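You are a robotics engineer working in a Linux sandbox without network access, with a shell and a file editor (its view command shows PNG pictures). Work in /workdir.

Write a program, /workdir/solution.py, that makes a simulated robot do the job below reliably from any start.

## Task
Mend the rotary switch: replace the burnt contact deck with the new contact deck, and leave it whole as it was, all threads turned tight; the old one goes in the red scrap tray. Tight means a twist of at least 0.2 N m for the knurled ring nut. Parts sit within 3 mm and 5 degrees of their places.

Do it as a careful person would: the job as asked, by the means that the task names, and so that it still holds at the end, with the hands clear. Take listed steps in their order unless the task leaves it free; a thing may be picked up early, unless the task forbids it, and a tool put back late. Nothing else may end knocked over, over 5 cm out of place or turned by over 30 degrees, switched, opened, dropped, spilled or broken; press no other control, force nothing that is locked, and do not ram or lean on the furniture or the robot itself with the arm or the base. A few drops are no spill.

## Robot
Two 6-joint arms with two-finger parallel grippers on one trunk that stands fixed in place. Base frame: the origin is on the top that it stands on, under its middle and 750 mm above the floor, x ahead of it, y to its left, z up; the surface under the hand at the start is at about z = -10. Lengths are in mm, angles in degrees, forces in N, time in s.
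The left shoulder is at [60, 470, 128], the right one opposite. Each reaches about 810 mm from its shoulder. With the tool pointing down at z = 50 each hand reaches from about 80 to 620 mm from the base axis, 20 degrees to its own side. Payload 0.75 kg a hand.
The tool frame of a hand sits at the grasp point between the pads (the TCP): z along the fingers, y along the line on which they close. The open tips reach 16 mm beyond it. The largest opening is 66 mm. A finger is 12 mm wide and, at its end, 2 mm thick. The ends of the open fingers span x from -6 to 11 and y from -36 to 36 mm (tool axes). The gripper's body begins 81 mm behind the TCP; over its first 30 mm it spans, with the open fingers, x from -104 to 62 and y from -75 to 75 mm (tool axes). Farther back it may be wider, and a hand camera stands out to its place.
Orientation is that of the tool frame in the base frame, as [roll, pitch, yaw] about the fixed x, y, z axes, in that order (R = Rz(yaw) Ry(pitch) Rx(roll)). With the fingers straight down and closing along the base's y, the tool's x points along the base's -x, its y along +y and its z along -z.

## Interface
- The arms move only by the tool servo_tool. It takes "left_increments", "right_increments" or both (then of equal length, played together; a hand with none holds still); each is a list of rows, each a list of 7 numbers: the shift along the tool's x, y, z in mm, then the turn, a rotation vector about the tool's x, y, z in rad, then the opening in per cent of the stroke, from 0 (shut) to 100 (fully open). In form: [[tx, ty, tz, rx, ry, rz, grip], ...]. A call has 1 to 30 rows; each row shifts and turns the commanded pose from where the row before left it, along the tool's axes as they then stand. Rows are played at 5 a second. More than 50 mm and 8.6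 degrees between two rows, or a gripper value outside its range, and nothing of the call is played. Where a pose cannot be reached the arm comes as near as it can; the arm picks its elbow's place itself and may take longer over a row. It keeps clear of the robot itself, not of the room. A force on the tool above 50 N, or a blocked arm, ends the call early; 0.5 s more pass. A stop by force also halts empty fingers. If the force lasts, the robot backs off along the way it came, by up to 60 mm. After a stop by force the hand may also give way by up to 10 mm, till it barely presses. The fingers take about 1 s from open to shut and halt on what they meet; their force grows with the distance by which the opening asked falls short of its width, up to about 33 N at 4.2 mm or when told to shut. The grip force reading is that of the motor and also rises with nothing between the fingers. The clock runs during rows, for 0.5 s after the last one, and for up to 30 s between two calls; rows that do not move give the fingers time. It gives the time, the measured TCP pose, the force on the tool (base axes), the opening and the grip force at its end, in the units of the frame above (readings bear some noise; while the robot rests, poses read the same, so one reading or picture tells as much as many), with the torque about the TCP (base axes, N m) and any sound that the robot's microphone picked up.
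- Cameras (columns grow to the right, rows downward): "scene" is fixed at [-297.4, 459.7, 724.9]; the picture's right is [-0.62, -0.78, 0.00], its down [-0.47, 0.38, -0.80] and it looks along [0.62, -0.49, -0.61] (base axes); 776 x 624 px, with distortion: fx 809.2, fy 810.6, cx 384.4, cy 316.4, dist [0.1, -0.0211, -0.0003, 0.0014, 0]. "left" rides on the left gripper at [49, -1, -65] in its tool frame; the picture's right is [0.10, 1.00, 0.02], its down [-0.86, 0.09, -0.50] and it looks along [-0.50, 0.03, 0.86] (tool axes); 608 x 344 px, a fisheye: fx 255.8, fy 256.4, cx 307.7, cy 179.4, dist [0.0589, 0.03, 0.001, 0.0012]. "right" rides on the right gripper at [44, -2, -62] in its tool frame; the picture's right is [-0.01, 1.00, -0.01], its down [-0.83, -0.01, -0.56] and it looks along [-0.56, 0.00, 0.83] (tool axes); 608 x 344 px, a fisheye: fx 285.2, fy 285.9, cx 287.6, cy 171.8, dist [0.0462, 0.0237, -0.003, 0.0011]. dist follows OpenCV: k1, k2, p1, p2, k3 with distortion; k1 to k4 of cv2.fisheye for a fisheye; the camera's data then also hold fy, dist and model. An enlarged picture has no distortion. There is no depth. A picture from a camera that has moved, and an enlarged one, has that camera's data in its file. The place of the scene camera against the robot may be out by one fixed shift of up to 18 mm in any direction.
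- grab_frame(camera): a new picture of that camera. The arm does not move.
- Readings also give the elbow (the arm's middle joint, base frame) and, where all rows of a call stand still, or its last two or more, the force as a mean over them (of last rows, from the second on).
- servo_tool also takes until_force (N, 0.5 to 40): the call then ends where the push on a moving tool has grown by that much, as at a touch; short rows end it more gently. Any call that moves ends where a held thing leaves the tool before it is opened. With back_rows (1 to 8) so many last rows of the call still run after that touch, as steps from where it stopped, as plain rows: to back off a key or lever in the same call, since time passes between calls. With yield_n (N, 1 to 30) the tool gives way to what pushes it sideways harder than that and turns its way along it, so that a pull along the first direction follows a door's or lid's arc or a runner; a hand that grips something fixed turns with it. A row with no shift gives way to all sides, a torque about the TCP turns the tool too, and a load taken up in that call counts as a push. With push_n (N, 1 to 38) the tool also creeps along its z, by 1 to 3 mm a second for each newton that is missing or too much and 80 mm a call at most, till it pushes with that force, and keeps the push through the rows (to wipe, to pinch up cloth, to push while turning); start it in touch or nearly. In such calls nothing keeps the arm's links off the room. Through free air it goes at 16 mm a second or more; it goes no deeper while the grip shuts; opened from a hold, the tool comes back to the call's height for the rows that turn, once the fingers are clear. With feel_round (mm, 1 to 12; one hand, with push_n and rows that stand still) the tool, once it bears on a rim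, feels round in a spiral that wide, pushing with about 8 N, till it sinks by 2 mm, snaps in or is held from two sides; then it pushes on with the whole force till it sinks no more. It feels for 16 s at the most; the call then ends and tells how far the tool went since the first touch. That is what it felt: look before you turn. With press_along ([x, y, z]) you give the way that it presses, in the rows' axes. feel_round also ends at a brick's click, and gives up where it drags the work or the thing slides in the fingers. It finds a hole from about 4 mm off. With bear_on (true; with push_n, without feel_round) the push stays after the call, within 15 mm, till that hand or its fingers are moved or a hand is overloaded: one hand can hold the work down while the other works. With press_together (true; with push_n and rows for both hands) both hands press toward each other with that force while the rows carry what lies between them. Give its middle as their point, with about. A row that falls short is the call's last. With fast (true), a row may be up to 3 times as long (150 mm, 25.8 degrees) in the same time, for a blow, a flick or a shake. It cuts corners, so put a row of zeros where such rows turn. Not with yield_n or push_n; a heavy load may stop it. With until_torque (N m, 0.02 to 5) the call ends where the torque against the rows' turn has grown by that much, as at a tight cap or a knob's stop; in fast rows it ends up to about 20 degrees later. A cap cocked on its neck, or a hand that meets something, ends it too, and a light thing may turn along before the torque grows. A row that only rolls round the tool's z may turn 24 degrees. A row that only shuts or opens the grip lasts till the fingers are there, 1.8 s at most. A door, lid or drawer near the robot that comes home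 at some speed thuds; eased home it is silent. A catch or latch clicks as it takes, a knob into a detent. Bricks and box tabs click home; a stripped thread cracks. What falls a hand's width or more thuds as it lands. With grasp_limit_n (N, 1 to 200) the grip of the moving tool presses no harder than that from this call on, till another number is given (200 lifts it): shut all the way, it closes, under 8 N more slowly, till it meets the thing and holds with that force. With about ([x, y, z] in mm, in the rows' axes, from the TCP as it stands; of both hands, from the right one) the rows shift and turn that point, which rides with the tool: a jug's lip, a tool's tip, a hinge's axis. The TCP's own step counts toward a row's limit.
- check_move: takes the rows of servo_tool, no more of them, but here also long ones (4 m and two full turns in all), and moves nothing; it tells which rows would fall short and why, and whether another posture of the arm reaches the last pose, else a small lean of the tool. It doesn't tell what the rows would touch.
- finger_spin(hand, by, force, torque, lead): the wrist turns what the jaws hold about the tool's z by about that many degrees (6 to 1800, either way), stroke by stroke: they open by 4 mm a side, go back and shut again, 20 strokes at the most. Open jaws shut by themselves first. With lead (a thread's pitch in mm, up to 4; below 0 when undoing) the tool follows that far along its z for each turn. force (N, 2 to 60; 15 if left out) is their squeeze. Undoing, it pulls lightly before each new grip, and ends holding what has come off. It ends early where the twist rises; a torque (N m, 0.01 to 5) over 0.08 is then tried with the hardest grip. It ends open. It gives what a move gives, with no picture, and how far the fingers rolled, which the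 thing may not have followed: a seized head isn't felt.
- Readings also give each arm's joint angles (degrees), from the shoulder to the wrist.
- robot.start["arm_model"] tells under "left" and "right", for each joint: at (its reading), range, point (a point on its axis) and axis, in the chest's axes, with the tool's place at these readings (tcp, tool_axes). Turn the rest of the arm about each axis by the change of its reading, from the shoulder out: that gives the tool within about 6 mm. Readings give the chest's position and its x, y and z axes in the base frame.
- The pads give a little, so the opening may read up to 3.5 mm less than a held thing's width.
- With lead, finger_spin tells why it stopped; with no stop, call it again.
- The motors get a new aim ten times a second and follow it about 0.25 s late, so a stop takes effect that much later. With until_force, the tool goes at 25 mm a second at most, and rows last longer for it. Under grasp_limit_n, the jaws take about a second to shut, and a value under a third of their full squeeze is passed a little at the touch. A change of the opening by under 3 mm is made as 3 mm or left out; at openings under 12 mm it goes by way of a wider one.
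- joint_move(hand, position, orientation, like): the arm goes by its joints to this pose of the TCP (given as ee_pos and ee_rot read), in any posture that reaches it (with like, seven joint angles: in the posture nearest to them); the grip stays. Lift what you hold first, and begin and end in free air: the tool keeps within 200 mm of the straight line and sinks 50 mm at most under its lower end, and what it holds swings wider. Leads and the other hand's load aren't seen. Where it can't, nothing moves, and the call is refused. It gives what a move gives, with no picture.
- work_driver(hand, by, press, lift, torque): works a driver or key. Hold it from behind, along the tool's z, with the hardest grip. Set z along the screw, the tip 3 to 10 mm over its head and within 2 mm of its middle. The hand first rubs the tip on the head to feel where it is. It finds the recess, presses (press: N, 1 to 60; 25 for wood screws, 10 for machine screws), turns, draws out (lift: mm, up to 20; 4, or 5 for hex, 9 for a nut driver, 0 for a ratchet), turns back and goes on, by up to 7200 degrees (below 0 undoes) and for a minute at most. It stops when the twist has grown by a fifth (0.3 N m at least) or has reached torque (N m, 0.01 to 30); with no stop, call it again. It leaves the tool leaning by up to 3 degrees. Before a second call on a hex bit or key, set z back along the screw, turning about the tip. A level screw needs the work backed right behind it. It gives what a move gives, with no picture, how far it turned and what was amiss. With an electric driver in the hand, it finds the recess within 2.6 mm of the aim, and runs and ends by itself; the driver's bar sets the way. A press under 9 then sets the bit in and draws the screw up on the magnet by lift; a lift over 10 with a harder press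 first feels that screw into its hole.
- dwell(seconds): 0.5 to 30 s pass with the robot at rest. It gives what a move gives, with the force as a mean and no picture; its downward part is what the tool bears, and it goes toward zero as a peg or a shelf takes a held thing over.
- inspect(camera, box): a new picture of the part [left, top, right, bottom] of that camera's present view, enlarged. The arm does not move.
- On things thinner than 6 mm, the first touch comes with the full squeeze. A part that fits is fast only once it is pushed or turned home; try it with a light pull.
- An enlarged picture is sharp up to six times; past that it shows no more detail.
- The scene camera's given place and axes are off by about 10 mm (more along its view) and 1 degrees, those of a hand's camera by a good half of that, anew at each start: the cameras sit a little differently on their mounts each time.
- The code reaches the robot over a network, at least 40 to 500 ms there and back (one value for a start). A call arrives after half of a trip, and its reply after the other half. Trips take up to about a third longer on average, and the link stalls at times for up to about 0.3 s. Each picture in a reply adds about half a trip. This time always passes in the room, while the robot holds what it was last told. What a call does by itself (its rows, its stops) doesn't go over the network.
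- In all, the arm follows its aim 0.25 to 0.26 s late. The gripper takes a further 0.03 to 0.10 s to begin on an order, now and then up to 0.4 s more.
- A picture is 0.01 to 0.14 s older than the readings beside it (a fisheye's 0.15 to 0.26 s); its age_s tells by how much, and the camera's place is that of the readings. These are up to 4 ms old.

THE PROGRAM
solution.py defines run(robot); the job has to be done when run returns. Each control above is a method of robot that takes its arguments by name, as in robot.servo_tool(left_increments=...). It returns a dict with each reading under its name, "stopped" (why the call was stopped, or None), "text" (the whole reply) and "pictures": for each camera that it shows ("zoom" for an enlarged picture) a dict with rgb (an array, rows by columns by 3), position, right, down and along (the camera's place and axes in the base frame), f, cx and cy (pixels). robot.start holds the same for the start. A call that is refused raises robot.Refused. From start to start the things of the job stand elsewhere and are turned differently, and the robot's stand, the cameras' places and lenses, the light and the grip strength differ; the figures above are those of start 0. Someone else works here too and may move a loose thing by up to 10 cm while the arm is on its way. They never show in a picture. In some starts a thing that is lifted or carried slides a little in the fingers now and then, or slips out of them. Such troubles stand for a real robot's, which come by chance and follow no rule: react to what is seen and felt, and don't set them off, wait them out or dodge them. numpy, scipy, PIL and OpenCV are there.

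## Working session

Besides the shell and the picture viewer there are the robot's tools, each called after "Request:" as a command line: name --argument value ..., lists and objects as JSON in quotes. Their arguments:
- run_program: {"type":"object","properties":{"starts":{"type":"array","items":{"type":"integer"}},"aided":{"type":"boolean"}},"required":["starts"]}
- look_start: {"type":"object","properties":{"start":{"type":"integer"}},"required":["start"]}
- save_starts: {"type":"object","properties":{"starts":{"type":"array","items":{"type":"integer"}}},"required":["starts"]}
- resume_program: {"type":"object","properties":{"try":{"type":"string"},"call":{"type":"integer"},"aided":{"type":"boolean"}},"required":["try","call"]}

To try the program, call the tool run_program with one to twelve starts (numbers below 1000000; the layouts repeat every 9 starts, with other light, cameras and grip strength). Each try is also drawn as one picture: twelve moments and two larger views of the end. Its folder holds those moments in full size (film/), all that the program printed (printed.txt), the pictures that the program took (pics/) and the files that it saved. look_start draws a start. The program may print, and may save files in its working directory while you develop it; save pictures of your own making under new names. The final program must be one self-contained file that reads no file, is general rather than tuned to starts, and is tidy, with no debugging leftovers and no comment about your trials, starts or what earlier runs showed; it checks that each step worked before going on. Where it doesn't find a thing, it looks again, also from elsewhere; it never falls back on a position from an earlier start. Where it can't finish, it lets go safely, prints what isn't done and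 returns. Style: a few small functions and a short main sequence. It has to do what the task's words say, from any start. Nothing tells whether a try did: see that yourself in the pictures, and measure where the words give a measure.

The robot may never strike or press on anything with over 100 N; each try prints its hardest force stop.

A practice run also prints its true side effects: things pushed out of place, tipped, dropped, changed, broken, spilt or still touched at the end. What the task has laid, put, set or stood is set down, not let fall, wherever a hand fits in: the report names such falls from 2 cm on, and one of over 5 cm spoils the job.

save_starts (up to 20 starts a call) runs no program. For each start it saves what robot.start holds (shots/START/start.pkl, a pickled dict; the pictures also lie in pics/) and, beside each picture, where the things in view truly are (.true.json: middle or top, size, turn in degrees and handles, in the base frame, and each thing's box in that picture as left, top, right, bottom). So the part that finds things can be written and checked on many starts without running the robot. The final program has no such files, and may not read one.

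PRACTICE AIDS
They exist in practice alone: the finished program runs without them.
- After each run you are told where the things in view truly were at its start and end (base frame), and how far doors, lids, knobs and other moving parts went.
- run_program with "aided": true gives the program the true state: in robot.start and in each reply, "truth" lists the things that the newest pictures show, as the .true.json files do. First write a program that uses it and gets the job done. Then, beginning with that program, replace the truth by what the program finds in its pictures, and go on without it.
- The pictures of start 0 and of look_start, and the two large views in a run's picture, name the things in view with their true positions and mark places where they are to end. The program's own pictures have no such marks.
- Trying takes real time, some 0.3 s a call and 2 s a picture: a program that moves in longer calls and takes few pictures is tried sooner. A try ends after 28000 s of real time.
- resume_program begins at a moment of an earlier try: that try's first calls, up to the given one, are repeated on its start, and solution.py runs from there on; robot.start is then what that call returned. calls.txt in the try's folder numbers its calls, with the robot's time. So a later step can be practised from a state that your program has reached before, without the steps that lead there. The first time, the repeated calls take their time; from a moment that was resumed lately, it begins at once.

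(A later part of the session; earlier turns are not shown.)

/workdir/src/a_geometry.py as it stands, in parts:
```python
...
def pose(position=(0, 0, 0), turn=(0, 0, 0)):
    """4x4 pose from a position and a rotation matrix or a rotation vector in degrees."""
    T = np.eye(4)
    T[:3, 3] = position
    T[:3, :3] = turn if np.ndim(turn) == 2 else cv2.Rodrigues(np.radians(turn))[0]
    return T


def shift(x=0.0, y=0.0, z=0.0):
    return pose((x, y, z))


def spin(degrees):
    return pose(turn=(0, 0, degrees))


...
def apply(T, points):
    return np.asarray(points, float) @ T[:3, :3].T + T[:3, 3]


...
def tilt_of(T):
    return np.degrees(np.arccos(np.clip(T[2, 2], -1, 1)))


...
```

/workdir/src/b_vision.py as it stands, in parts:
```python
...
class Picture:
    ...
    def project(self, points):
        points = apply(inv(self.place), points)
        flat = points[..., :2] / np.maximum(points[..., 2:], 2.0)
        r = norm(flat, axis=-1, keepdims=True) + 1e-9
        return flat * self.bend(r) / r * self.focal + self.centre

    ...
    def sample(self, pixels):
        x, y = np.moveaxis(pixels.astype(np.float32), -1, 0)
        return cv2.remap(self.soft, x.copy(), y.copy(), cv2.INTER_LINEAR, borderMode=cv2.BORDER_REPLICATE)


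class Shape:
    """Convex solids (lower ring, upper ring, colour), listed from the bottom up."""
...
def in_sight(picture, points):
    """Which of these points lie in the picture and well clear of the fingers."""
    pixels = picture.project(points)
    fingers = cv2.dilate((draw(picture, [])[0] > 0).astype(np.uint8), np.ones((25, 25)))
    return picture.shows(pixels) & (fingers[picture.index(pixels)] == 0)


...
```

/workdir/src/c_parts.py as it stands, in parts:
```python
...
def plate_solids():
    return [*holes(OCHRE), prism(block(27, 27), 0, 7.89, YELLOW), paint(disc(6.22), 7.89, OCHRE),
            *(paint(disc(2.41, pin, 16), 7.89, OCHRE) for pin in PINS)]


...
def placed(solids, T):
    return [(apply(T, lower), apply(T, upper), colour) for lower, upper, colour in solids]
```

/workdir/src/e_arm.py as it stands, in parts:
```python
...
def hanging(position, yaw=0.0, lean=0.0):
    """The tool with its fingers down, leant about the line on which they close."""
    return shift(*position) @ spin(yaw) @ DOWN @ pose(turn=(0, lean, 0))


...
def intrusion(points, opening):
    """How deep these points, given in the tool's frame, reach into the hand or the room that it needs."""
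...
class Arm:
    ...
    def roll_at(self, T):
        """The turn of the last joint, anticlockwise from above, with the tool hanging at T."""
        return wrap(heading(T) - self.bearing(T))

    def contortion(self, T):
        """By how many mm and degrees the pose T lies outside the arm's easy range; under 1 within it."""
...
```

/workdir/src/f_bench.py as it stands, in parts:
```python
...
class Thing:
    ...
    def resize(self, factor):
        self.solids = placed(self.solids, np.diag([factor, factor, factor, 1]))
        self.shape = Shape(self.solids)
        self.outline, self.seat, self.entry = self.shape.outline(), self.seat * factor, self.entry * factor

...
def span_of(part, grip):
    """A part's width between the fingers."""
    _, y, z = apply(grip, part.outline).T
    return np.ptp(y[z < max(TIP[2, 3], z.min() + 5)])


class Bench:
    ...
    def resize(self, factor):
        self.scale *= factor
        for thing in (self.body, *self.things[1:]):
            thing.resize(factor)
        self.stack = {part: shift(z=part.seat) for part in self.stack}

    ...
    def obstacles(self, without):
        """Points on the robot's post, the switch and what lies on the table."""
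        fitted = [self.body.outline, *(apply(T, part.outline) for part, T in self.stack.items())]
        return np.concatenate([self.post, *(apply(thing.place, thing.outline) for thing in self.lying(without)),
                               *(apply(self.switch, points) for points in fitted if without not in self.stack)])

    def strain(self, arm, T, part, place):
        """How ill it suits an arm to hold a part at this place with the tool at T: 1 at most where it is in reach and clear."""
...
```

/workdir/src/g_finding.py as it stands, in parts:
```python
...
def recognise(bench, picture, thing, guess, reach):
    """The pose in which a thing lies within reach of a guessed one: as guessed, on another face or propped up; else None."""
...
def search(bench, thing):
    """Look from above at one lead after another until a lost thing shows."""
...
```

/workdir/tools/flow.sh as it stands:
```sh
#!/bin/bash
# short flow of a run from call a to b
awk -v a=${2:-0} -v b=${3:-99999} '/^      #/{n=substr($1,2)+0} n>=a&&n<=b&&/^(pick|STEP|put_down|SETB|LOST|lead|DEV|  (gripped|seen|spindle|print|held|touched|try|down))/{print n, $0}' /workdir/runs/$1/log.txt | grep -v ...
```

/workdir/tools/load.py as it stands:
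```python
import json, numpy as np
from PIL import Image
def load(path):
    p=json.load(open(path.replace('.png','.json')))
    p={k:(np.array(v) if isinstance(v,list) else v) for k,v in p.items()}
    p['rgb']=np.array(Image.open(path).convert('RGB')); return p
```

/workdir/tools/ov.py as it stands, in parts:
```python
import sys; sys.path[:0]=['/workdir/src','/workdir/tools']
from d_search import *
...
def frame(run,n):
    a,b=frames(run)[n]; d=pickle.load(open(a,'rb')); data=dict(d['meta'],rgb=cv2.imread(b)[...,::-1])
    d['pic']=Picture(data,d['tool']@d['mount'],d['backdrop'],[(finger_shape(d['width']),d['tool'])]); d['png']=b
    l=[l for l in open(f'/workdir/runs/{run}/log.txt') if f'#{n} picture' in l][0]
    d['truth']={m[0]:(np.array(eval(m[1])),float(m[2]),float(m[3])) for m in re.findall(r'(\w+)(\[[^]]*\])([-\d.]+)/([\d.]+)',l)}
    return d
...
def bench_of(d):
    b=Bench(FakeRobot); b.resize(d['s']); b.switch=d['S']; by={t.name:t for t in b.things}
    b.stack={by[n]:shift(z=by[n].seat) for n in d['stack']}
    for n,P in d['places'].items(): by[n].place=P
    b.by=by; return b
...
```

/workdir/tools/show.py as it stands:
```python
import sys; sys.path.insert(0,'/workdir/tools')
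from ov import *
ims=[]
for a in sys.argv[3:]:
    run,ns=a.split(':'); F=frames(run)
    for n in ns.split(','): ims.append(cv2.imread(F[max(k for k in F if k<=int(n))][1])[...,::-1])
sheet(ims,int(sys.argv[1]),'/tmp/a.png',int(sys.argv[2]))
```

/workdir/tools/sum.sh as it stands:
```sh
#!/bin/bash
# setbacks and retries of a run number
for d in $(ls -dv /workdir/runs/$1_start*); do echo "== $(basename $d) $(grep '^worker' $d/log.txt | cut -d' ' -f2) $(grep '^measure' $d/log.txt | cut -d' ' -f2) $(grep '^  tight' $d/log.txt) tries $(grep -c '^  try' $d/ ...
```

Request:
run_program --starts '[45,46,47,48]' --aided true

```text
start 45: the program ran to its end; ended at 1417 s after 1010 calls; force stops 0; side effects: none; picture: runs/040_start45/film.png
truly, at the start (base frame, mm): new contact deck middle [193.0, -26.0, -2.0], turned -24.0 degrees; scale plate middle [300.0, 106.0, 60.0], turned -82.0 degrees; knurled ring nut middle [300.0, 106.0, 71.0], turned -3.0 degrees; pointer knob middle [301.0, 106.0, 90.0], turned -82.0 degrees; burnt contact deck middle [300.0, 106.0, 48.0], turned -82.0 degrees; red scrap tray top [287.0, -186.0, -6.0], turned -86.0 degrees; switch leaflet middle [494.0, 223.0, 114.0], turned -85.0 degrees; red scrap tray middle [287.0, -186.0, 1.0], turned -86.0 degrees
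truly, at the end (base frame, mm): new contact deck middle [300.0, 107.0, 48.0], turned -80.0 degrees; scale plate middle [300.0, 107.0, 60.0], turned -80.0 degrees; knurled ring nut middle [300.0, 106.0, 69.0], turned 111.0 degrees; pointer knob middle [301.0, 106.0, 90.0], turned -82.0 degrees; burnt contact deck middle [287.0, -187.0, 2.0], turned -177.0 degrees; red scrap tray top [287.0, -186.0, -6.0], turned -86.0 degrees; red scrap tray middle [287.0, -186.0, 1.0], turned -86.0 degrees; switch leaflet middle [494.0, 223.0, 114.0], turned -85.0 degrees

start 46: the program ran to its end; ended at 1573 s after 912 calls; force stops 0; side effects: none; picture: runs/040_start46/film.png
truly, at the start (base frame, mm): new contact deck middle [185.0, -53.0, 2.0], turned -48.0 degrees; scale plate middle [296.0, 90.0, 61.0], turned -84.0 degrees; knurled ring nut middle [296.0, 90.0, 72.0], turned -5.0 degrees; pointer knob middle [297.0, 90.0, 90.0], turned -84.0 degrees; burnt contact deck middle [296.0, 90.0, 50.0], turned -84.0 degrees; red scrap tray top [277.0, -198.0, -2.0], turned -100.0 degrees; red scrap tray middle [277.0, -198.0, 6.0], turned -100.0 degrees; switch leaflet middle [552.0, 61.0, 122.0], turned -89.0 degrees
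truly, at the end (base frame, mm): new contact deck middle [175.0, 50.0, 19.0], turned -122.0 degrees; scale plate middle [173.0, 147.0, -2.0], turned -77.0 degrees; knurled ring nut middle [90.0, 145.0, -1.0], turned 71.0 degrees; pointer knob middle [288.0, 229.0, 7.0], turned -135.0 degrees; burnt contact deck middle [275.0, -197.0, 5.0], turned 170.0 degrees; red scrap tray top [277.0, -198.0, -2.0], turned -100.0 degrees; red scrap tray middle [277.0, -198.0, 6.0], turned -100.0 degrees; switch leaflet middle [552.0, 61.0, 122.0], turned -89.0 degrees
Stopped: the new deck calls for another grasp. Not done: put_on new deck, put_on scale plate, screw_on ring nut, put_on knob

start 47: the program ran to its end; ended at 1456 s after 1020 calls; force stops 0; side effects: wr burnt was dropped, not set down; picture: runs/040_start47/film.png
truly, at the start (base frame, mm): new contact deck middle [242.0, -172.0, -1.0], turned -74.0 degrees; scale plate middle [307.0, -19.0, 60.0], turned -104.0 degrees; knurled ring nut middle [307.0, -19.0, 70.0], turned -162.0 degrees; pointer knob middle [308.0, -19.0, 89.0], turned -104.0 degrees; burnt contact deck middle [307.0, -19.0, 48.0], turned -104.0 degrees; red scrap tray top [246.0, -361.0, -5.0], turned -79.0 degrees; red scrap tray middle [246.0, -361.0, 2.0], turned -79.0 degrees
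truly, at the end (base frame, mm): new contact deck middle [308.0, -19.0, 48.0], turned -104.0 degrees; scale plate middle [308.0, -19.0, 60.0], turned -104.0 degrees; knurled ring nut middle [307.0, -19.0, 69.0], turned -7.0 degrees; pointer knob middle [308.0, -19.0, 89.0], turned -104.0 degrees; burnt contact deck middle [262.0, -339.0, 3.0], turned -171.0 degrees; red scrap tray top [246.0, -361.0, -5.0], turned -79.0 degrees; red scrap tray middle [246.0, -361.0, 2.0], turned -79.0 degrees; switch leaflet middle [533.0, 47.0, 132.0], turned -95.0 degrees

start 48: the program ran to its end; ended at 1374 s after 957 calls; force stops 0; side effects: wr burnt was dropped, not set down; picture: runs/040_start48/film.png
truly, at the start (base frame, mm): new contact deck middle [114.0, -14.0, 5.0], turned -70.0 degrees; scale plate middle [305.0, 25.0, 65.0], turned -102.0 degrees; knurled ring nut middle [305.0, 25.0, 75.0], turned 155.0 degrees; pointer knob middle [306.0, 25.0, 94.0], turned -102.0 degrees; burnt contact deck middle [305.0, 25.0, 54.0], turned -102.0 degrees; red scrap tray top [335.0, -136.0, 2.0], turned -99.0 degrees; red scrap tray middle [335.0, -136.0, 10.0], turned -99.0 degrees; switch leaflet middle [592.0, 64.0, 121.0], turned -100.0 degrees
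truly, at the end (base frame, mm): new contact deck middle [305.0, 24.0, 54.0], turned -102.0 degrees; scale plate middle [305.0, 26.0, 65.0], turned -100.0 degrees; knurled ring nut middle [305.0, 25.0, 75.0], turned -131.0 degrees; pointer knob middle [306.0, 25.0, 94.0], turned -102.0 degrees; burnt contact deck middle [343.0, -171.0, 9.0], turned 156.0 degrees; red scrap tray top [335.0, -136.0, 2.0], turned -99.0 degrees; red scrap tray middle [335.0, -136.0, 10.0], turned -99.0 degrees; switch leaflet middle [592.0, 64.0, 121.0], turned -100.0 degrees
```

```bash
cd /workdir && tools/sum.sh 040
```

```text
== 040_start45 left 1.03   tight 0.49 0.06 0.36 tries 4
#220 take_off ring nut | SETBACK the ring nut has slipped from the fingers
#220 take_off ring nut | LOST ring nut [170.32 136.47  42.75  89.5  155.26  -0.09]
#257 take_off scale plate | SETBACK the scale plate has slipped from the fingers
#257 take_off scale plate | LOST scale plate [ 302.13  106.02  121.18 -116.76 -136.3    -0.1 ]
#304 take_off scale plate | SETBACK the scale plate has slipped from the fingers
#304 take_off scale plate | LOST scale plate [334.82 246.75  31.29  69.06 166.06  -0.14]
#379 scrap burnt deck | SETBACK the burnt deck has slipped from the fingers
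#382 scrap burnt deck | LOST burnt deck [ 156.79   47.71   40.62  125.91 -127.96    0.66]
#413 scrap burnt deck | SETBACK the burnt deck has slipped from the fingers
#416 scrap burnt deck | LOST burnt deck [ 155.99   52.61  179.02 -126.33  127.2     1.21]
#516 scrap burnt deck | SETBACK the burnt deck has slipped from the fingers
#519 scrap burnt deck | LOST burnt deck [ 169.69 -146.09   48.52  113.75  -89.16   48.81]
== 040_start46 left 0.99  tries 0
#215 take_off ring nut | SETBACK the ring nut has slipped from the fingers
#215 take_off ring nut | LOST ring nut [ 170.95  138.93  146.19  -89.91 -155.76   -1.11]
#295 scrap burnt deck | SETBACK the burnt deck has slipped from the fingers
#295 scrap burnt deck | LOST burnt deck [ 292.34   84.37  122.83 -121.03 -132.88   -0.09]
#430 put_on new deck | SETBACK the new deck has slipped from the fingers
#430 put_on new deck | LOST new deck [292.95  83.72 118.78 120.85 132.64  -0.54]
#557 put_on new deck | SETBACK the new deck has slipped from the fingers
#560 put_on new deck | LOST new deck [ 167.13   49.72   44.49 -142.04  108.27    0.52]
#601 put_on new deck | SETBACK the new deck has slipped from the fingers
#601 put_on new deck | LOST new deck [291.04  83.82 131.73 120.61 132.51  -1.64]
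#660 put_on new deck | SETBACK the new deck has slipped from the fingers
#660 put_on new deck | LOST new deck [292.23  83.31 118.32 120.35 133.33   0.23]
#760 put_on new deck | SETBACK stopped in row 6 (left hand): the held thing left the tool; the commanded pose is now the measured one
#760 put_on new deck | LOST new deck [ 164.75   19.65   97.92  -42.91 -154.55   -9.66]
#843 put_on new deck | SETBACK the new deck calls for another grasp
#855 put_on new deck | SETBACK the new deck calls for another grasp
#872 put_on new deck | SETBACK the new deck calls for another grasp
#884 put_on new deck | SETBACK the new deck calls for another grasp
#903 put_on new deck | SETBACK the new deck calls for another grasp
== 040_start47 right 1.01   tight 0.59 0.05 0.36 tries 4
#119 take_off knob | SETBACK the knob has slipped from the fingers
#122 take_off knob | LOST knob [ 348.65 -219.89   61.72  -45.82  173.12    1.13]
#224 take_off ring nut | SETBACK the ring nut has slipped from the fingers
#227 take_off ring nut | LOST ring nut [312.3  -16.13 153.56 -70.22 165.71   0.67]
#247 take_off ring nut | SETBACK stopped in row 6 (right hand): the held thing left the tool; the commanded pose is now the measured on
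#428 scrap burnt deck | SETBACK the burnt deck has slipped from the fingers
#431 scrap burnt deck | LOST burnt deck [ 270.7  -356.92  166.91   18.21 -178.92   -1.37]
#468 put_on new deck | SETBACK the new deck has slipped from the fingers
#471 put_on new deck | LOST new deck [ 312.08  -21.7   158.56 -111.08  141.28    0.24]
#510 put_on new deck | SETBACK the new deck has slipped from the fingers
#513 put_on new deck | LOST new deck [ 368.34 -108.89   41.14  151.42  -97.24    0.18]
#557 put_on new deck | SETBACK the new deck has slipped from the fingers
#560 put_on new deck | LOST new deck [ 366.94 -106.99   39.94  151.27  -96.4    -0.39]
== 040_start48 left 1.01   tight 0.64 0.03 0.36 tries 3
#116 take_off knob | SETBACK the knob has slipped from the fingers
#116 take_off knob | LOST knob [275.55 160.96  57.66  69.25 165.5   -0.72]
#258 take_off scale plate | SETBACK the scale plate has slipped from the fingers
#258 take_off scale plate | LOST scale plate [298.25  10.48 156.93 140.77 111.91   0.05]
#297 take_off scale plate | SETBACK the scale plate has slipped from the fingers
#297 take_off scale plate | LOST scale plate [ 297.72   11.07  154.24 -141.9  -110.64    0.24]
#356 scrap burnt deck | SETBACK the burnt deck has slipped from the fingers
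#359 scrap burnt deck | LOST burnt deck [ 333.95 -154.07  149.18  -15.57 -178.98    0.55]
#461 put_on new deck | SETBACK the new deck has slipped from the fingers
#461 put_on new deck | LOST new deck [295.56  16.1  156.05 140.74 111.89   0.02]
#605 put_on new deck | SETBACK the new deck has slipped from the fingers
#605 put_on new deck | LOST new deck [297.33  14.85 107.31 140.74 111.9   -0.34]
#633 put_on scale plate | SETBACK the scale plate calls for another grasp
#690 put_on scale plate | SETBACK the scale plate calls for another grasp
#704 put_on scale plate | SETBACK the scale plate calls for another grasp
```

```bash
cd /workdir && tools/flow.sh 040_start46 655 912 'spindle' | head -80; grep -a '#\(7[0-9][0-9]\|8[0-9][0-9]\) picture' runs/040_start46/log.txt | grep -ao '#[0-9]* \|deck[^/]*/[0-9]*' | tr '\n' ' ' | sed 's/#/\n#/g' | awk 'NF>1' | uniq -f1
```

```text
659 held new deck 0.89 moved [0.0 -0.1 0. -0.3 -0.1 -0.0] in tool [1.9 -0.0 20.1] w 43.9
659 DEV drop new deck 2 3
660 SETBACK the new deck has slipped from the fingers
660 STEP put_on new deck
660 LOST new deck [292.23 83.3 118.3 120.3 133.3 0.2]
674 lead new deck [291.78 86.2 0. ] left 0.32
680 lead new deck [224. 36. 0.] right 0.19
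688 seen new deck 0.39 [10.3 4.2 5.6 -0.3 -0.4 174.8]
688 seen more (0,) 0.65 [233.5 39.7 21.9] 172.86
688 seen more (20, 45) 0.75 [233.7 40.1 20.9] 166.85
688 pick right new deck 90.0 180.0 13.22 [233.7 40.1 20.9 -176.9 12.0 -20.3]
693 seen new deck 0.62 [-0.2 0.3 2.3 0.4 -2.4 -0.1]
693 seen more (0,) 0.61 [233.9 39.7 18.6] 169.09
693 seen more (20, 45) 0.63 [233.9 39.7 18.6] 169.09
697 seen new deck 0.61 [-0.1 0.2 0.2 0.0 -0.4 -0.1]
697 seen more (0,) 0.62 [233.8 39.5 18.3] 169.52
697 seen more (20, 45) 0.63 [233.8 39.5 18.3] 169.52
708 gripped 48.6 49.46 [-0.5 0.1 -1.7 -0.0 0.0 0.0]
711 held new deck 0.59 moved [-0.6 0.3 0.1 0.1 -0.0 -0.3] in tool [1.6 -0.0 4.0] w 48.6
711 put_down right new deck [156.01 19.9 14.8 -173.9 46.1 0.1] 179.91
716 held new deck 0.7 moved [-0. 0.04 -0.0 -0.1 -0.0 -0.0] in tool [1.6 -0.0 4.0] w 48.6
732 touched at [-0.39 -4.2 1.3 1.1 -0.2 0.2]
734 pick left new deck 180.0 135.0 9.02 [157.7 23.8 13.4 -172.7 46.2 0.1]
742 seen new deck 0.68 [-0.2 -1.4 -3.6 0.5 -0.3 0.1]
742 seen more (0,) 0.68 [158.2 25.1 17.1] 178.21
742 seen more (20, 45) 0.68 [158.2 25.1 17.1] 178.21
746 seen new deck 0.69 [0.4 0.5 -0. 0.2 -0.1 -0.1]
746 seen more (0,) 0.69 [158.4 24.5 17.1] 177.95
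756 gripped 43.9 44.08 [0.0 -0.6 -2.3 0.3 -0.1 0.1]
759 held new deck 0.71 moved [0.3 0.0 1.5 -0.0 0.3 -0.5] in tool [8.1 -0.0 7.2 ] w 43.9
759 put_down left new deck [372. 255.42 24.8 69.5 -68.8 68.8] 90.0
760 SETBACK stopped in row 6 (left hand): the held thing left the tool; the commanded pose is now the measured one
760 STEP put_on new deck
760 LOST new deck [164.75 19.6 97.9 -42.9 -154.5 -9.6]
766 lead new deck [164.75 19.6 0. ] right 0.27
774 lead new deck [168. 24. 0.] right 0.28
778 seen new deck 0.5 [-3.96 -3.1 2.7 -0.2 0.2 139.4]
778 seen more (0,) 0.8 [163.95 20.8 17.0] 179.58
778 pick right new deck 180.0 135.0 9.14 [163.9 20.8 17.0 168.5 -62.1 0.1]
783 seen new deck 0.68 [-3.7 2.7 1.3 0.3 -0.5 -1.0]
783 seen more (0,) 0.68 [159.3 21.2 15.7] 179.76
783 seen more (20, 45) 0.68 [159.3 21.2 15.7] 179.76
791 seen new deck 0.67 [0.0 0.1 1.1 0.1 -0.1 0.0]
791 seen more (0,) 0.67 [159.2 21.0 14.6] 179.61
791 seen more (20, 45) 0.67 [159.2 21.0 14.6] 179.61
806 gripped 43.9 44.08 [0.5 0.5 -0.6 -0.0 -0.0 0.0]
809 held new deck 0.8 moved [0.41 0.1 0.6 0.2 -0.0 0.0] in tool [9.1 -0.1 8.1] w 43.9
809 put_down right new deck [174.44 40.3 24.7 -23.3 -87.7 -23.3] 90.01
814 held new deck 0.36 moved [-0.0 -0.0 -0.8 -0.4 1.6 -0.0] in tool [9.7 -0.1 7.5] w 43.9
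829 touched at [0.48 1.8 2.3 0.2 0.1 -0.6]
831 pick right new deck 180.0 62.0 3.16 [173.3 43.0 25.2 -22.6 -87.8 -23.6]
837 seen new deck 0.61 [-0.8 0.7 -2.2 -1.6 0.0 0.3]
837 seen more (0,) 0.62 [175.6 42.5 24.3] 89.76
837 seen more (20, 45) 0.53 [175.6 42.5 24.3] 89.76
843 seen new deck 0.63 [0.2 0.1 -0.8 0.0 -0.3 -0.0]
843 seen more (0,) 0.67 [177.5 42.8 25.3] 92.06
843 seen more (20, 45) 0.66 [177.5 42.8 25.3] 92.06
843 SETBACK the new deck calls for another grasp
843 STEP put_on new deck
849 pick right new deck -0.0 62.0 3.27 [177.5 42.8 25.3 -111.8 26.9 106.0]
855 seen new deck 0.66 [1.2 1.0 0.9 3.7 0.3 -178.1 ]
855 seen more (0,) 0.68 [176.3 42.4 24.0] 89.67
855 seen more (20, 45) 0.43 [176.3 42.4 24.0] 89.67
855 SETBACK the new deck calls for another grasp
855 STEP put_on new deck
861 pick right new deck 180.0 62.0 3.15 [176.3 42.4 24.0 -22.7 -87.7 -25.4]
865 seen new deck 0.67 [0.4 -0.0 0.3 -0.2 -0.4 0.6]
865 seen more (0,) 0.66 [175.9 42.5 24.4] 90.11
865 seen more (20, 45) 0.5 [175.96 42.5 24.4] 90.11
872 seen new deck 0.63 [0.2 0.0 -0.5 -0.1 0.4 0.6]
872 seen more (0,) 0.67 [177.6 42.1 25.2] 93.13
872 seen more (20, 45) 0.55 [177.6 42.1 25.2] 93.13
872 SETBACK the new deck calls for another grasp
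872 STEP put_on new deck
878 pick right new deck -0.0 62.0 3.28 [177.6 42.1 25.2 -112.9 29.3 106.0]
884 seen new deck 0.66 [0.7 1.0 1.4 5.2 0.6 -178.3]
884 seen more (0,) 0.66 [175.9 41.9 24.4] 89.76
884 seen more (20, 45) 0.42 [175.9 41.9 24.4] 89.76
884 SETBACK the new deck calls for another grasp
884 STEP put_on new deck
#711  deck[238.0, 42.0, 18.0]-7.0/170 
#716  deck[159.0, 25.0, 47.0]-29.0/179 
#759  deck[164.0, 28.0, 21.0]-30.0/180 
#774  deck[167.0, 25.0, 2.0]-40.0/180 
#809  deck[166.0, 24.0, 18.0]-40.0/179 
#814  deck[192.0, 39.0, 56.0]-156.0/91 
#837  deck[175.0, 50.0, 19.0]-122.0/90 
```

```bash
cd /workdir && tools/flow.sh 040_start48 600 800 'spindle' | head -70
```

```text
603 held new deck 0.91 moved [-0.0 -0.0 0.0 -0.0 0.0 0.0] in tool [1.5 0.0 19.3] w 43.8
604 DEV drop new deck 0 2
605 SETBACK the new deck has slipped from the fingers
605 STEP put_on new deck
605 LOST new deck [297.33 14.8 107.3 140.7 111.9 -0.3]
625 STEP put_on scale plate
625 pick right scale plate 90.0 20.0 1.46 [354.3 -53.8 13. -17.6 7.9 12.6]
633 seen scale plate 0.91 [-0.9 -0.2 -2.7 -0.1 0.6 -0.5]
633 print 0.0 2016
633 SETBACK the scale plate calls for another grasp
633 STEP put_on scale plate
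639 pick right scale plate -90.0 135.0 8.84 [354.0 -52.6 18.1 17.9 -168.5 26.6]
645 seen scale plate 0.85 [-2.9 -4.3 2.7 0.8 0.7 1.1]
645 print 0.0 2016
653 seen scale plate 0.83 [1.5 0.3 -0.5 -0.1 0.0 -0.2]
653 seen more (0,) 0.36 [355.9 -56.7 16.9] 159.23
653 print 0.0 2016
667 gripped 52.8 54.38 [-0.0 1.0 -2.6 -0.1 0.1 -0.0]
670 held scale plate 0.87 moved [-0.1 0.3 -1.6 -0.3 -0.6 0.2] in tool [-3.6 0.3 6.9] w 52.8
670 put_down right scale plate [213.16 -25.2 27.3 -42.1 100.8 -100.0] 90.39
675 held scale plate 0.74 moved [-1.6 -0.6 -0.0 0.0 -0. -0.4] in tool [-3.2 -1.2 6.3] w 52.8
682 touched at [-3.29 -5.8 1.5 0.7 0.3 -0.1 ]
684 pick right scale plate 90.0 45.0 3.46 [216.5 -23.9 33.2 -41.7 100.3 -100.8]
690 seen scale plate 0.33 [0.4 3.8 -5.6 -3.1 2.3 179.9]
690 seen more (0,) 0.87 [204.4 -14.2 -1.8] 176.79
690 print 0.02 2016
690 SETBACK the scale plate calls for another grasp
690 STEP put_on scale plate
696 pick left scale plate -90.0 180.0 13.43 [204.4 -14.2 -1.8 161.4 72.1 -0.3]
704 seen scale plate 0.8 [3.56 -13.5 -14.3 -0.4 0.9 -92.3 ]
704 seen more (0,) 0.47 [196.4 -1.8 11.7] 177.4
704 print 0.11 2016
704 SETBACK the scale plate calls for another grasp
704 STEP put_on scale plate
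716 pick left scale plate -0.0 0.0 0.28 [196.6 -2.2 3.7 -1.6 -2.1 -39.4]
722 seen scale plate 0.94 [2.4 -0.8 -1.8 -2.2 1.8 -90. ]
722 print 0.1 2016
728 seen scale plate 0.87 [0.3 -0.6 0.0 -0.0 1.0 0.2]
728 print 0.1 2016
736 gripped 52.8 54.38 [0.3 -0.6 0.1 0.1 0.2 0.2]
739 held scale plate 0.94 moved [0.5 0.0 -0.0 -0.3 0.1 -0.3] in tool [1.8 0.0 16.2] w 52.8
744 held scale plate 0.88 moved [-0.0 0.0 0.0 -0.0 -0.1 0.0] in tool [1.9 0.0 16.2] w 52.8
748 held scale plate 0.86 moved [0. 0. 0. -0. 0.0 0.0] in tool [1.9 0.0 16.2] w 52.8
752 try 0 [0. 0.] [-0.02 -0.1 86.1 -0.0 -0.0 -0.0]
766 down [0.38 0.2 64.7 0.1 -0.2 -0.0] 64.0 [5.6 -10.3 16.6]
776 print 0.1 2016
776 STEP screw_on ring nut
780 pick left ring nut 30.0 0.0 0.15 [180.0 142.1 2.1 0.0 -0.2 -104.7]
786 seen ring nut 0.81 [0.5 -3.2 -3.3 0.3 0.1 91.2]
786 seen more (0,) 0.81 [176.8 142.3 -1.1] 0.39
789 seen ring nut 0.78 [-0.3 0.2 0.5 0.0 0.2 0.2]
789 seen more (0,) 0.78 [177.1 142.6 -0.6] 0.65
795 gripped 26.2 27.12 [-0.2 -0.3 1.7 0.0 -0.0 0.0]
798 held ring nut 0.88 moved [-0.1 0.2 0.8 -0.0 0.1 -0. ] in tool [1.8 0.3 16.9] w 26.2
```

```bash
cd /workdir/tools && cat > /tmp/t.py <<'EOF'
import sys; sys.path.insert(0,'/workdir/tools')
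from ov import *
b=pickle.load(open('/workdir/runs/040_start46/state_843.bin','rb')); p=b.deck; arm=b.arms[1]
for n in (837,843,855):
    d=frame('040_start46',n); P=d['places']['new deck']
    for yaw,lean in ((180,62),(0,-62),(180,45),(0,62),(0,45)):
        T=hanging((0,0,p.core)-3*P[2,:3],yaw,lean)@inv(TIP); W=P@T; c=apply(W,HAND_CORNERS)
        print(n,yaw,lean,round(b.strain(arm,W,p,P),1),round(arm.contortion(W),1),round(intrusion(apply(inv(W),b.obstacles(p)),span_of(p,inv(T))+GAPE),1),round(arm.roll_at(W)),round(tilt_of(W@DOWN)))
EOF
python /tmp/t.py; python show.py 3 600 040_start46:837,843,855 040_start48:690,704
```

```text
837 180 62 624.5 112.0 -4.0 63 152
837 0 -62 494.4 112.4 -4.0 -118 152
837 180 45 584.6 107.7 6.3 58 135
837 0 62 0.6 0.6 -13.4 -118 28
837 0 45 24.5 20.0 2.1 -122 45
843 180 62 626.6 114.3 -4.9 61 152
843 0 -62 495.7 114.7 -4.9 -119 152
843 180 45 588.4 112.0 5.0 57 135
843 0 62 0.6 0.6 -13.8 -119 28
843 0 45 25.0 24.6 0.0 -123 45
855 180 62 0.7 0.6 -8.5 -119 30
855 0 -62 0.4 0.3 -8.5 61 30
855 180 45 26.8 17.7 4.4 -123 47
855 0 62 639.3 125.3 -3.6 63 154
855 0 45 604.8 120.1 5.5 59 137
```

View /tmp/a.png

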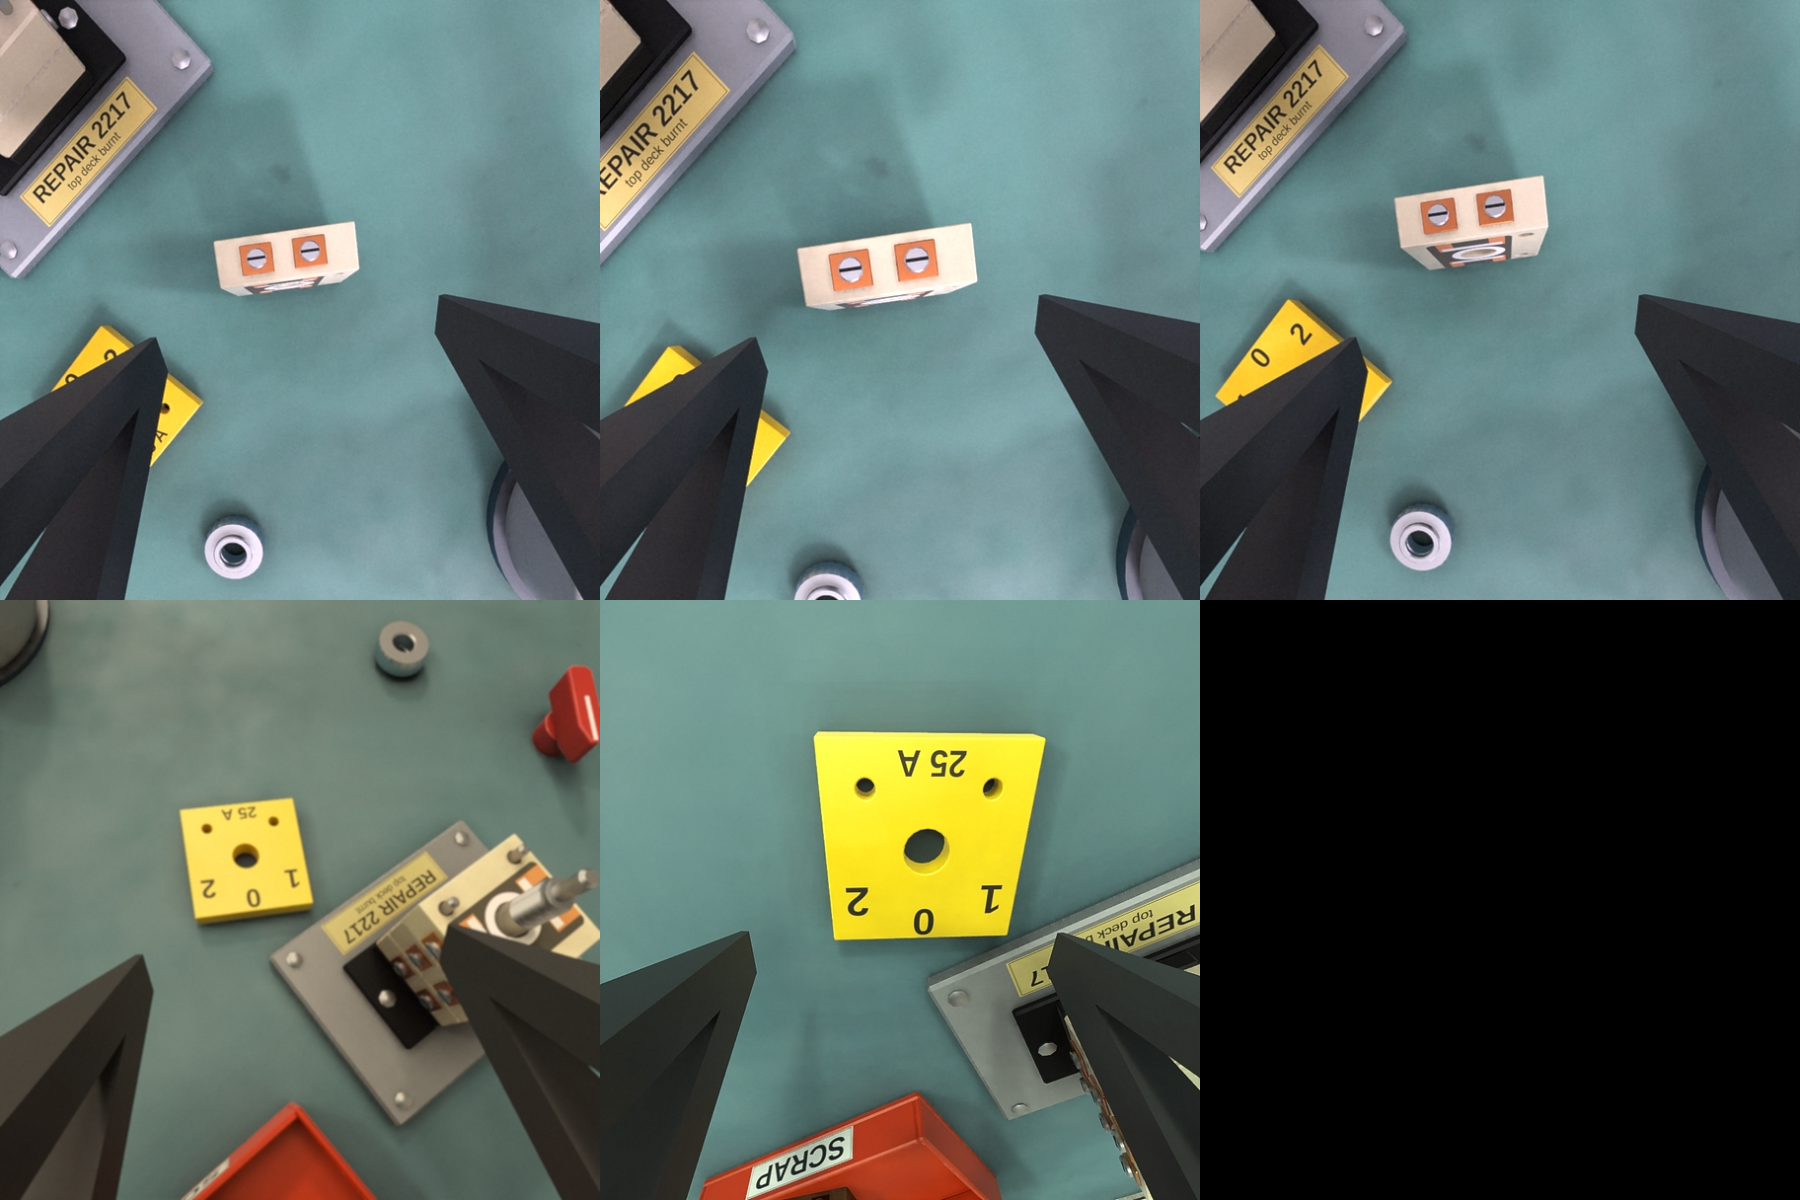

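```bash
cd /workdir/tools && cat > evalprint.py <<'EOF'
from ov import *
def measure(s,picture,T):
    shape=Shape(placed(plate_solids(),np.diag([s,s,s,1])))
    over = pose(shape.middle, (0, 180, 0)) @ pose(-shape.middle)
    shown, hidden = sorted((T, T @ over), key=lambda T: -apply(inv(T), picture.place[:3, 3])[2])
    eye=apply(inv(shown), picture.place[:3, 3])
    strip = np.array([[(x, y, 7.9) for x in np.arange(-9, 9, 0.5)] for y in np.arange(17, 24, 0.5)]) * s
    strips = np.concatenate([apply(shown @ spin(yaw), strip) for yaw in (0, 90, 180, 270)])
    red = picture.sample(picture.project(strips))[...,0]; ok=in_sight(picture, strips)
    paper=cv2.morphologyEx(red,cv2.MORPH_CLOSE,np.ones((1,9)))
    return eye[2]/norm(eye),norm(eye),ok.mean(),np.mean(red[ok]<.6*np.median(red[ok])),[round(np.mean((red<k*paper)[ok]),3) for k in (.7,.8,.88)]
R=[]
for dd in sorted(glob.glob('/workdir/runs/0[34]*_start*')):
    run=dd.split('/')[-1]; L=open(dd+'/log.txt').read().split('\n'); n=None
    for l in L:
        m=re.search(r'#(\d+) picture',l)
        if m: n=int(m[1])
        if l.startswith('  print'):
            d=frame(run,n); b=bench_of(d); P=b.plate.place if 'scale plate' not in d['stack'] else d['S']@shift(z=b.plate.seat)
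            if P is None or 'plat' not in d['truth']: continue
            b.resize(1/1.03)
            T=recognise(b,d['pic'],b.plate,P,40) if 'scale plate' not in d['stack'] else fit(d['pic'],b.plate.shape,P,(2,2,4,1,1,3))[1]
            if T is None: continue
            R.append((d['truth']['plat'][2],run,n,*measure(d['s'],d['pic'],T)))
R.sort(key=lambda r:r[-1][1])
print(len(R))
for r in R[:22]: print(r[:3],np.array(r[3:7]),np.array(r[7])*100)
EOF
time python evalprint.py
```

```text
  seen scale plate 0.86 [-0.58 -1.01 -4.03 -0.51  0.39  0.05]
  seen scale plate 0.86 [  1.07  -0.59  -1.31   1.99   1.42 -89.83]
  seen scale plate 0.85 [ 0.88 -0.66  0.44  0.18  0.13  0.17]
  seen scale plate 0.92 [-0.21 -1.16  0.24 -0.19 -1.93  0.03]
  seen scale plate 0.94 [-0.78  1.18 -0.54  0.1   0.57  0.28]
  seen scale plate 0.86 [-1.65 -0.41 -0.46 -0.5  -0.86  0.03]
  seen scale plate 0.73 [-0.42  1.11  0.39 -0.81 -1.48  0.27]
  seen more (0,) 0.74 [156.53 143.88   1.03] 2.68
  seen scale plate 0.85 [ 0.32 -0.77 -2.31  0.69 -0.63  0.38]
  seen scale plate 0.93 [-0.23 -0.   -0.04  0.02 -0.11  0.22]
  seen scale plate 0.85 [-0.16 -0.38 -0.13  0.26 -0.44 -0.1 ]
  seen scale plate 0.86 [-0.14 -0.03 -0.09  0.05 -0.19  0.05]
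  seen scale plate 0.86 [-0.   -1.35 -2.24  0.17 -0.8  -0.29]
  seen scale plate 0.86 [-0.88  0.06 -0.17  0.12 -0.07  0.04]
  seen scale plate 0.84 [ 1.1  -0.39 -0.11  0.23 -1.21 -0.1 ]
  seen more (0,) 0.9 [309.99 307.4    0.31] 3.57
  seen scale plate 0.85 [-0.49  0.2  -0.12 -0.01 -0.16  0.06]
  seen scale plate 0.86 [-0.33 -0.32  0.43  0.25 -1.43 -0.  ]
  seen scale plate 0.84 [ 1.04  0.38 -0.76 -0.03  2.06  0.18]
  seen scale plate 0.92 [ 0.09  0.82 -1.69  0.11  0.67 -0.13]
  seen scale plate 0.85 [ 0.54  0.05 -0.22 -0.    0.07  0.12]
  seen scale plate 0.9 [-0.22  1.24 -0.37 -0.48  0.3  -0.6 ]
  seen scale plate 0.92 [ 0.2   0.43 -0.37 -0.03  0.   -0.08]
  seen scale plate 0.89 [-0.04 -0.61  1.07  1.3  -1.86  0.68]
  seen scale plate 0.79 [-0.71  0.69 -0.93  0.24 -1.65  0.47]
  seen more (0,) 0.78 [319.06 214.21   0.15] 3.21
  seen scale plate 0.87 [  30.37   49.78    2.46   -3.94    2.89 -178.87]
  seen scale plate 0.84 [-13.4   58.6    2.71  -2.94  -3.42 179.23]
  seen scale plate 0.86 [ 2.34  2.79 -1.84  0.3  -0.22 -0.56]
  seen scale plate 0.86 [ 0.02  0.04 -0.5  -0.06 -0.45 -0.02]
  seen scale plate 0.82 [ 0.69 -1.12 -1.17  0.05  1.45 -0.28]
  seen more (0,) 0.84 [309.74 306.16  -0.66] 0.99
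  seen scale plate 0.84 [-0.11  0.28  0.26  0.19  0.01  0.14]
  seen more (0,) 0.87 [309.71 306.37   7.83] 178.46
  seen scale plate 0.95 [70.6  -7.1  -1.67 -0.15  0.16  0.73]
  seen scale plate 0.89 [ 0.38 -0.09 -0.01  0.05  0.07 -0.1 ]
  seen scale plate 0.88 [ 0.88 -0.77 -0.15 -2.69 -0.72 89.76]
  seen scale plate 0.86 [  0.59  -0.56  -1.31   1.28   0.92 -90.03]
  seen scale plate 0.87 [ 0.21 -0.43  0.44 -0.07  0.99  0.12]
  seen scale plate 0.81 [  0.35 -10.91  -0.57  -0.1    1.78   1.23]
  seen more (0,) 0.86 [302.31 299.82   0.44] 2.21
  seen scale plate 0.84 [ 0.38 -0.02 -0.48 -0.23 -0.74 -0.04]
  seen more (0,) 0.84 [302.56 299.56  -0.05] 1.44
  seen scale plate 0.86 [ 2.17  0.86 -1.26  0.89 -0.1  -0.09]
  seen scale plate 0.85 [-0.3  -0.41 -0.26  0.14 -0.04  0.12]
  seen scale plate 0.95 [ 0.33 -0.09 -0.62 -0.04 -0.91  0.08]
  seen scale plate 0.95 [ 0.15  0.14  0.28 -0.03  0.06  0.01]
  seen scale plate 0.87 [-1.59 -0.91 -1.68 -0.45 -2.36 -0.02]
  seen scale plate 0.86 [ 0.93  1.2  -0.16  0.5   2.24  0.4 ]
  seen scale plate 0.94 [ 1.2   0.04 -0.21  0.8   0.34 -0.15]
  seen scale plate 0.94 [ 0.18 -0.07 -0.15  0.31 -0.09  0.25]
  seen scale plate 0.85 [ 0.13 -0.78 -2.44  0.72  0.21 -0.21]
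  seen scale plate 0.85 [ 0.13 -0.01 -0.25  0.2   0.06  0.03]
  seen scale plate 0.91 [-0.99 -0.29 -2.77 -0.16  0.69 -0.53]
  seen scale plate 0.85 [-2.91 -4.3   2.75  0.86  0.71  1.17]
  seen scale plate 0.83 [ 1.58  0.38 -0.59 -0.13  0.01 -0.27]
  seen more (0,) 0.36 [355.99 -56.7   16.98] 159.23
  seen scale plate 0.33 [  0.43   3.88  -5.66  -3.15   2.31 179.91]
  seen more (0,) 0.87 [204.4  -14.28  -1.85] 176.79
  seen scale plate 0.8 [  3.56 -13.5  -14.34  -0.42   0.9  -92.3 ]
  seen more (0,) 0.47 [196.45  -1.89  11.71] 177.4
  seen scale plate 0.94 [  2.49  -0.87  -1.88  -2.24   1.8  -90.  ]
  seen scale plate 0.87 [ 0.39 -0.69  0.08 -0.01  1.04  0.26]
74
(160.0, '040_start48', 633) [  0.75 132.43   1.     0.  ] [0. 0. 0.]
(160.0, '040_start48', 645) [  0.42 150.49   1.     0.  ] [0. 0. 0.]
(160.0, '040_start48', 653) [  0.38 123.75   1.     0.  ] [0. 0. 0.]
(0.0, '040_start48', 690) [  0.88 208.03   1.     0.02] [ 2.4  6.3 10.7]
(0.0, '037_start54', 471) [  0.73 171.89   1.     0.06] [ 5.9 10.3 13.7]
(0.0, '031_start39', 494) [  0.97 133.44   1.     0.07] [ 9.3 10.9 13.1]
(0.0, '030_start41', 521) [  0.93 158.73   1.     0.06] [ 7.9 11.1 14.2]
(0.0, '031_start39', 497) [  0.94 112.67   1.     0.08] [ 9.4 11.3 13.1]
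(0.0, '037_start51', 463) [  0.96 134.81   1.     0.06] [ 8.2 11.5 13. ]
(0.0, '037_start51', 519) [  0.95 155.29   1.     0.07] [ 8.3 11.5 14.5]
(0.0, '030_start41', 460) [  0.93 142.1    1.     0.07] [ 8.3 11.6 13.8]
(0.0, '031_start40', 463) [  0.94 139.78   1.     0.08] [ 9.8 11.6 13.9]
(0.0, '031_start44', 612) [  0.95 132.9    1.     0.08] [ 9.3 11.6 14.3]
(0.0, '030_start41', 472) [  0.88 117.57   1.     0.07] [ 9.1 11.7 13.9]
(0.0, '032_start46', 552) [  0.91 115.33   1.     0.07] [ 9.3 11.7 13.8]
(0.0, '032_start46', 598) [  0.95 150.48   1.     0.07] [ 8.9 11.7 14.3]
(0.0, '038_start57', 634) [  0.95 145.07   1.     0.07] [ 9.6 11.7 13.9]
(0.0, '040_start47', 786) [  0.94 143.56   1.     0.08] [ 9.2 11.7 13.7]
(0.0, '031_start43', 427) [  0.95 140.39   1.     0.09] [ 9.9 11.8 13.8]
(0.0, '032_start49', 544) [  0.95 134.81   1.     0.08] [ 8.8 11.8 14.1]
(0.0, '038_start56', 426) [  0.9  102.47   1.     0.1 ] [10.4 11.8 13.6]
(0.0, '038_start57', 637) [  0.89 123.69   1.     0.08] [ 9.8 11.8 13.6]
real	1m0.543s
user	1m0.563s
sys	0m0.116s
```

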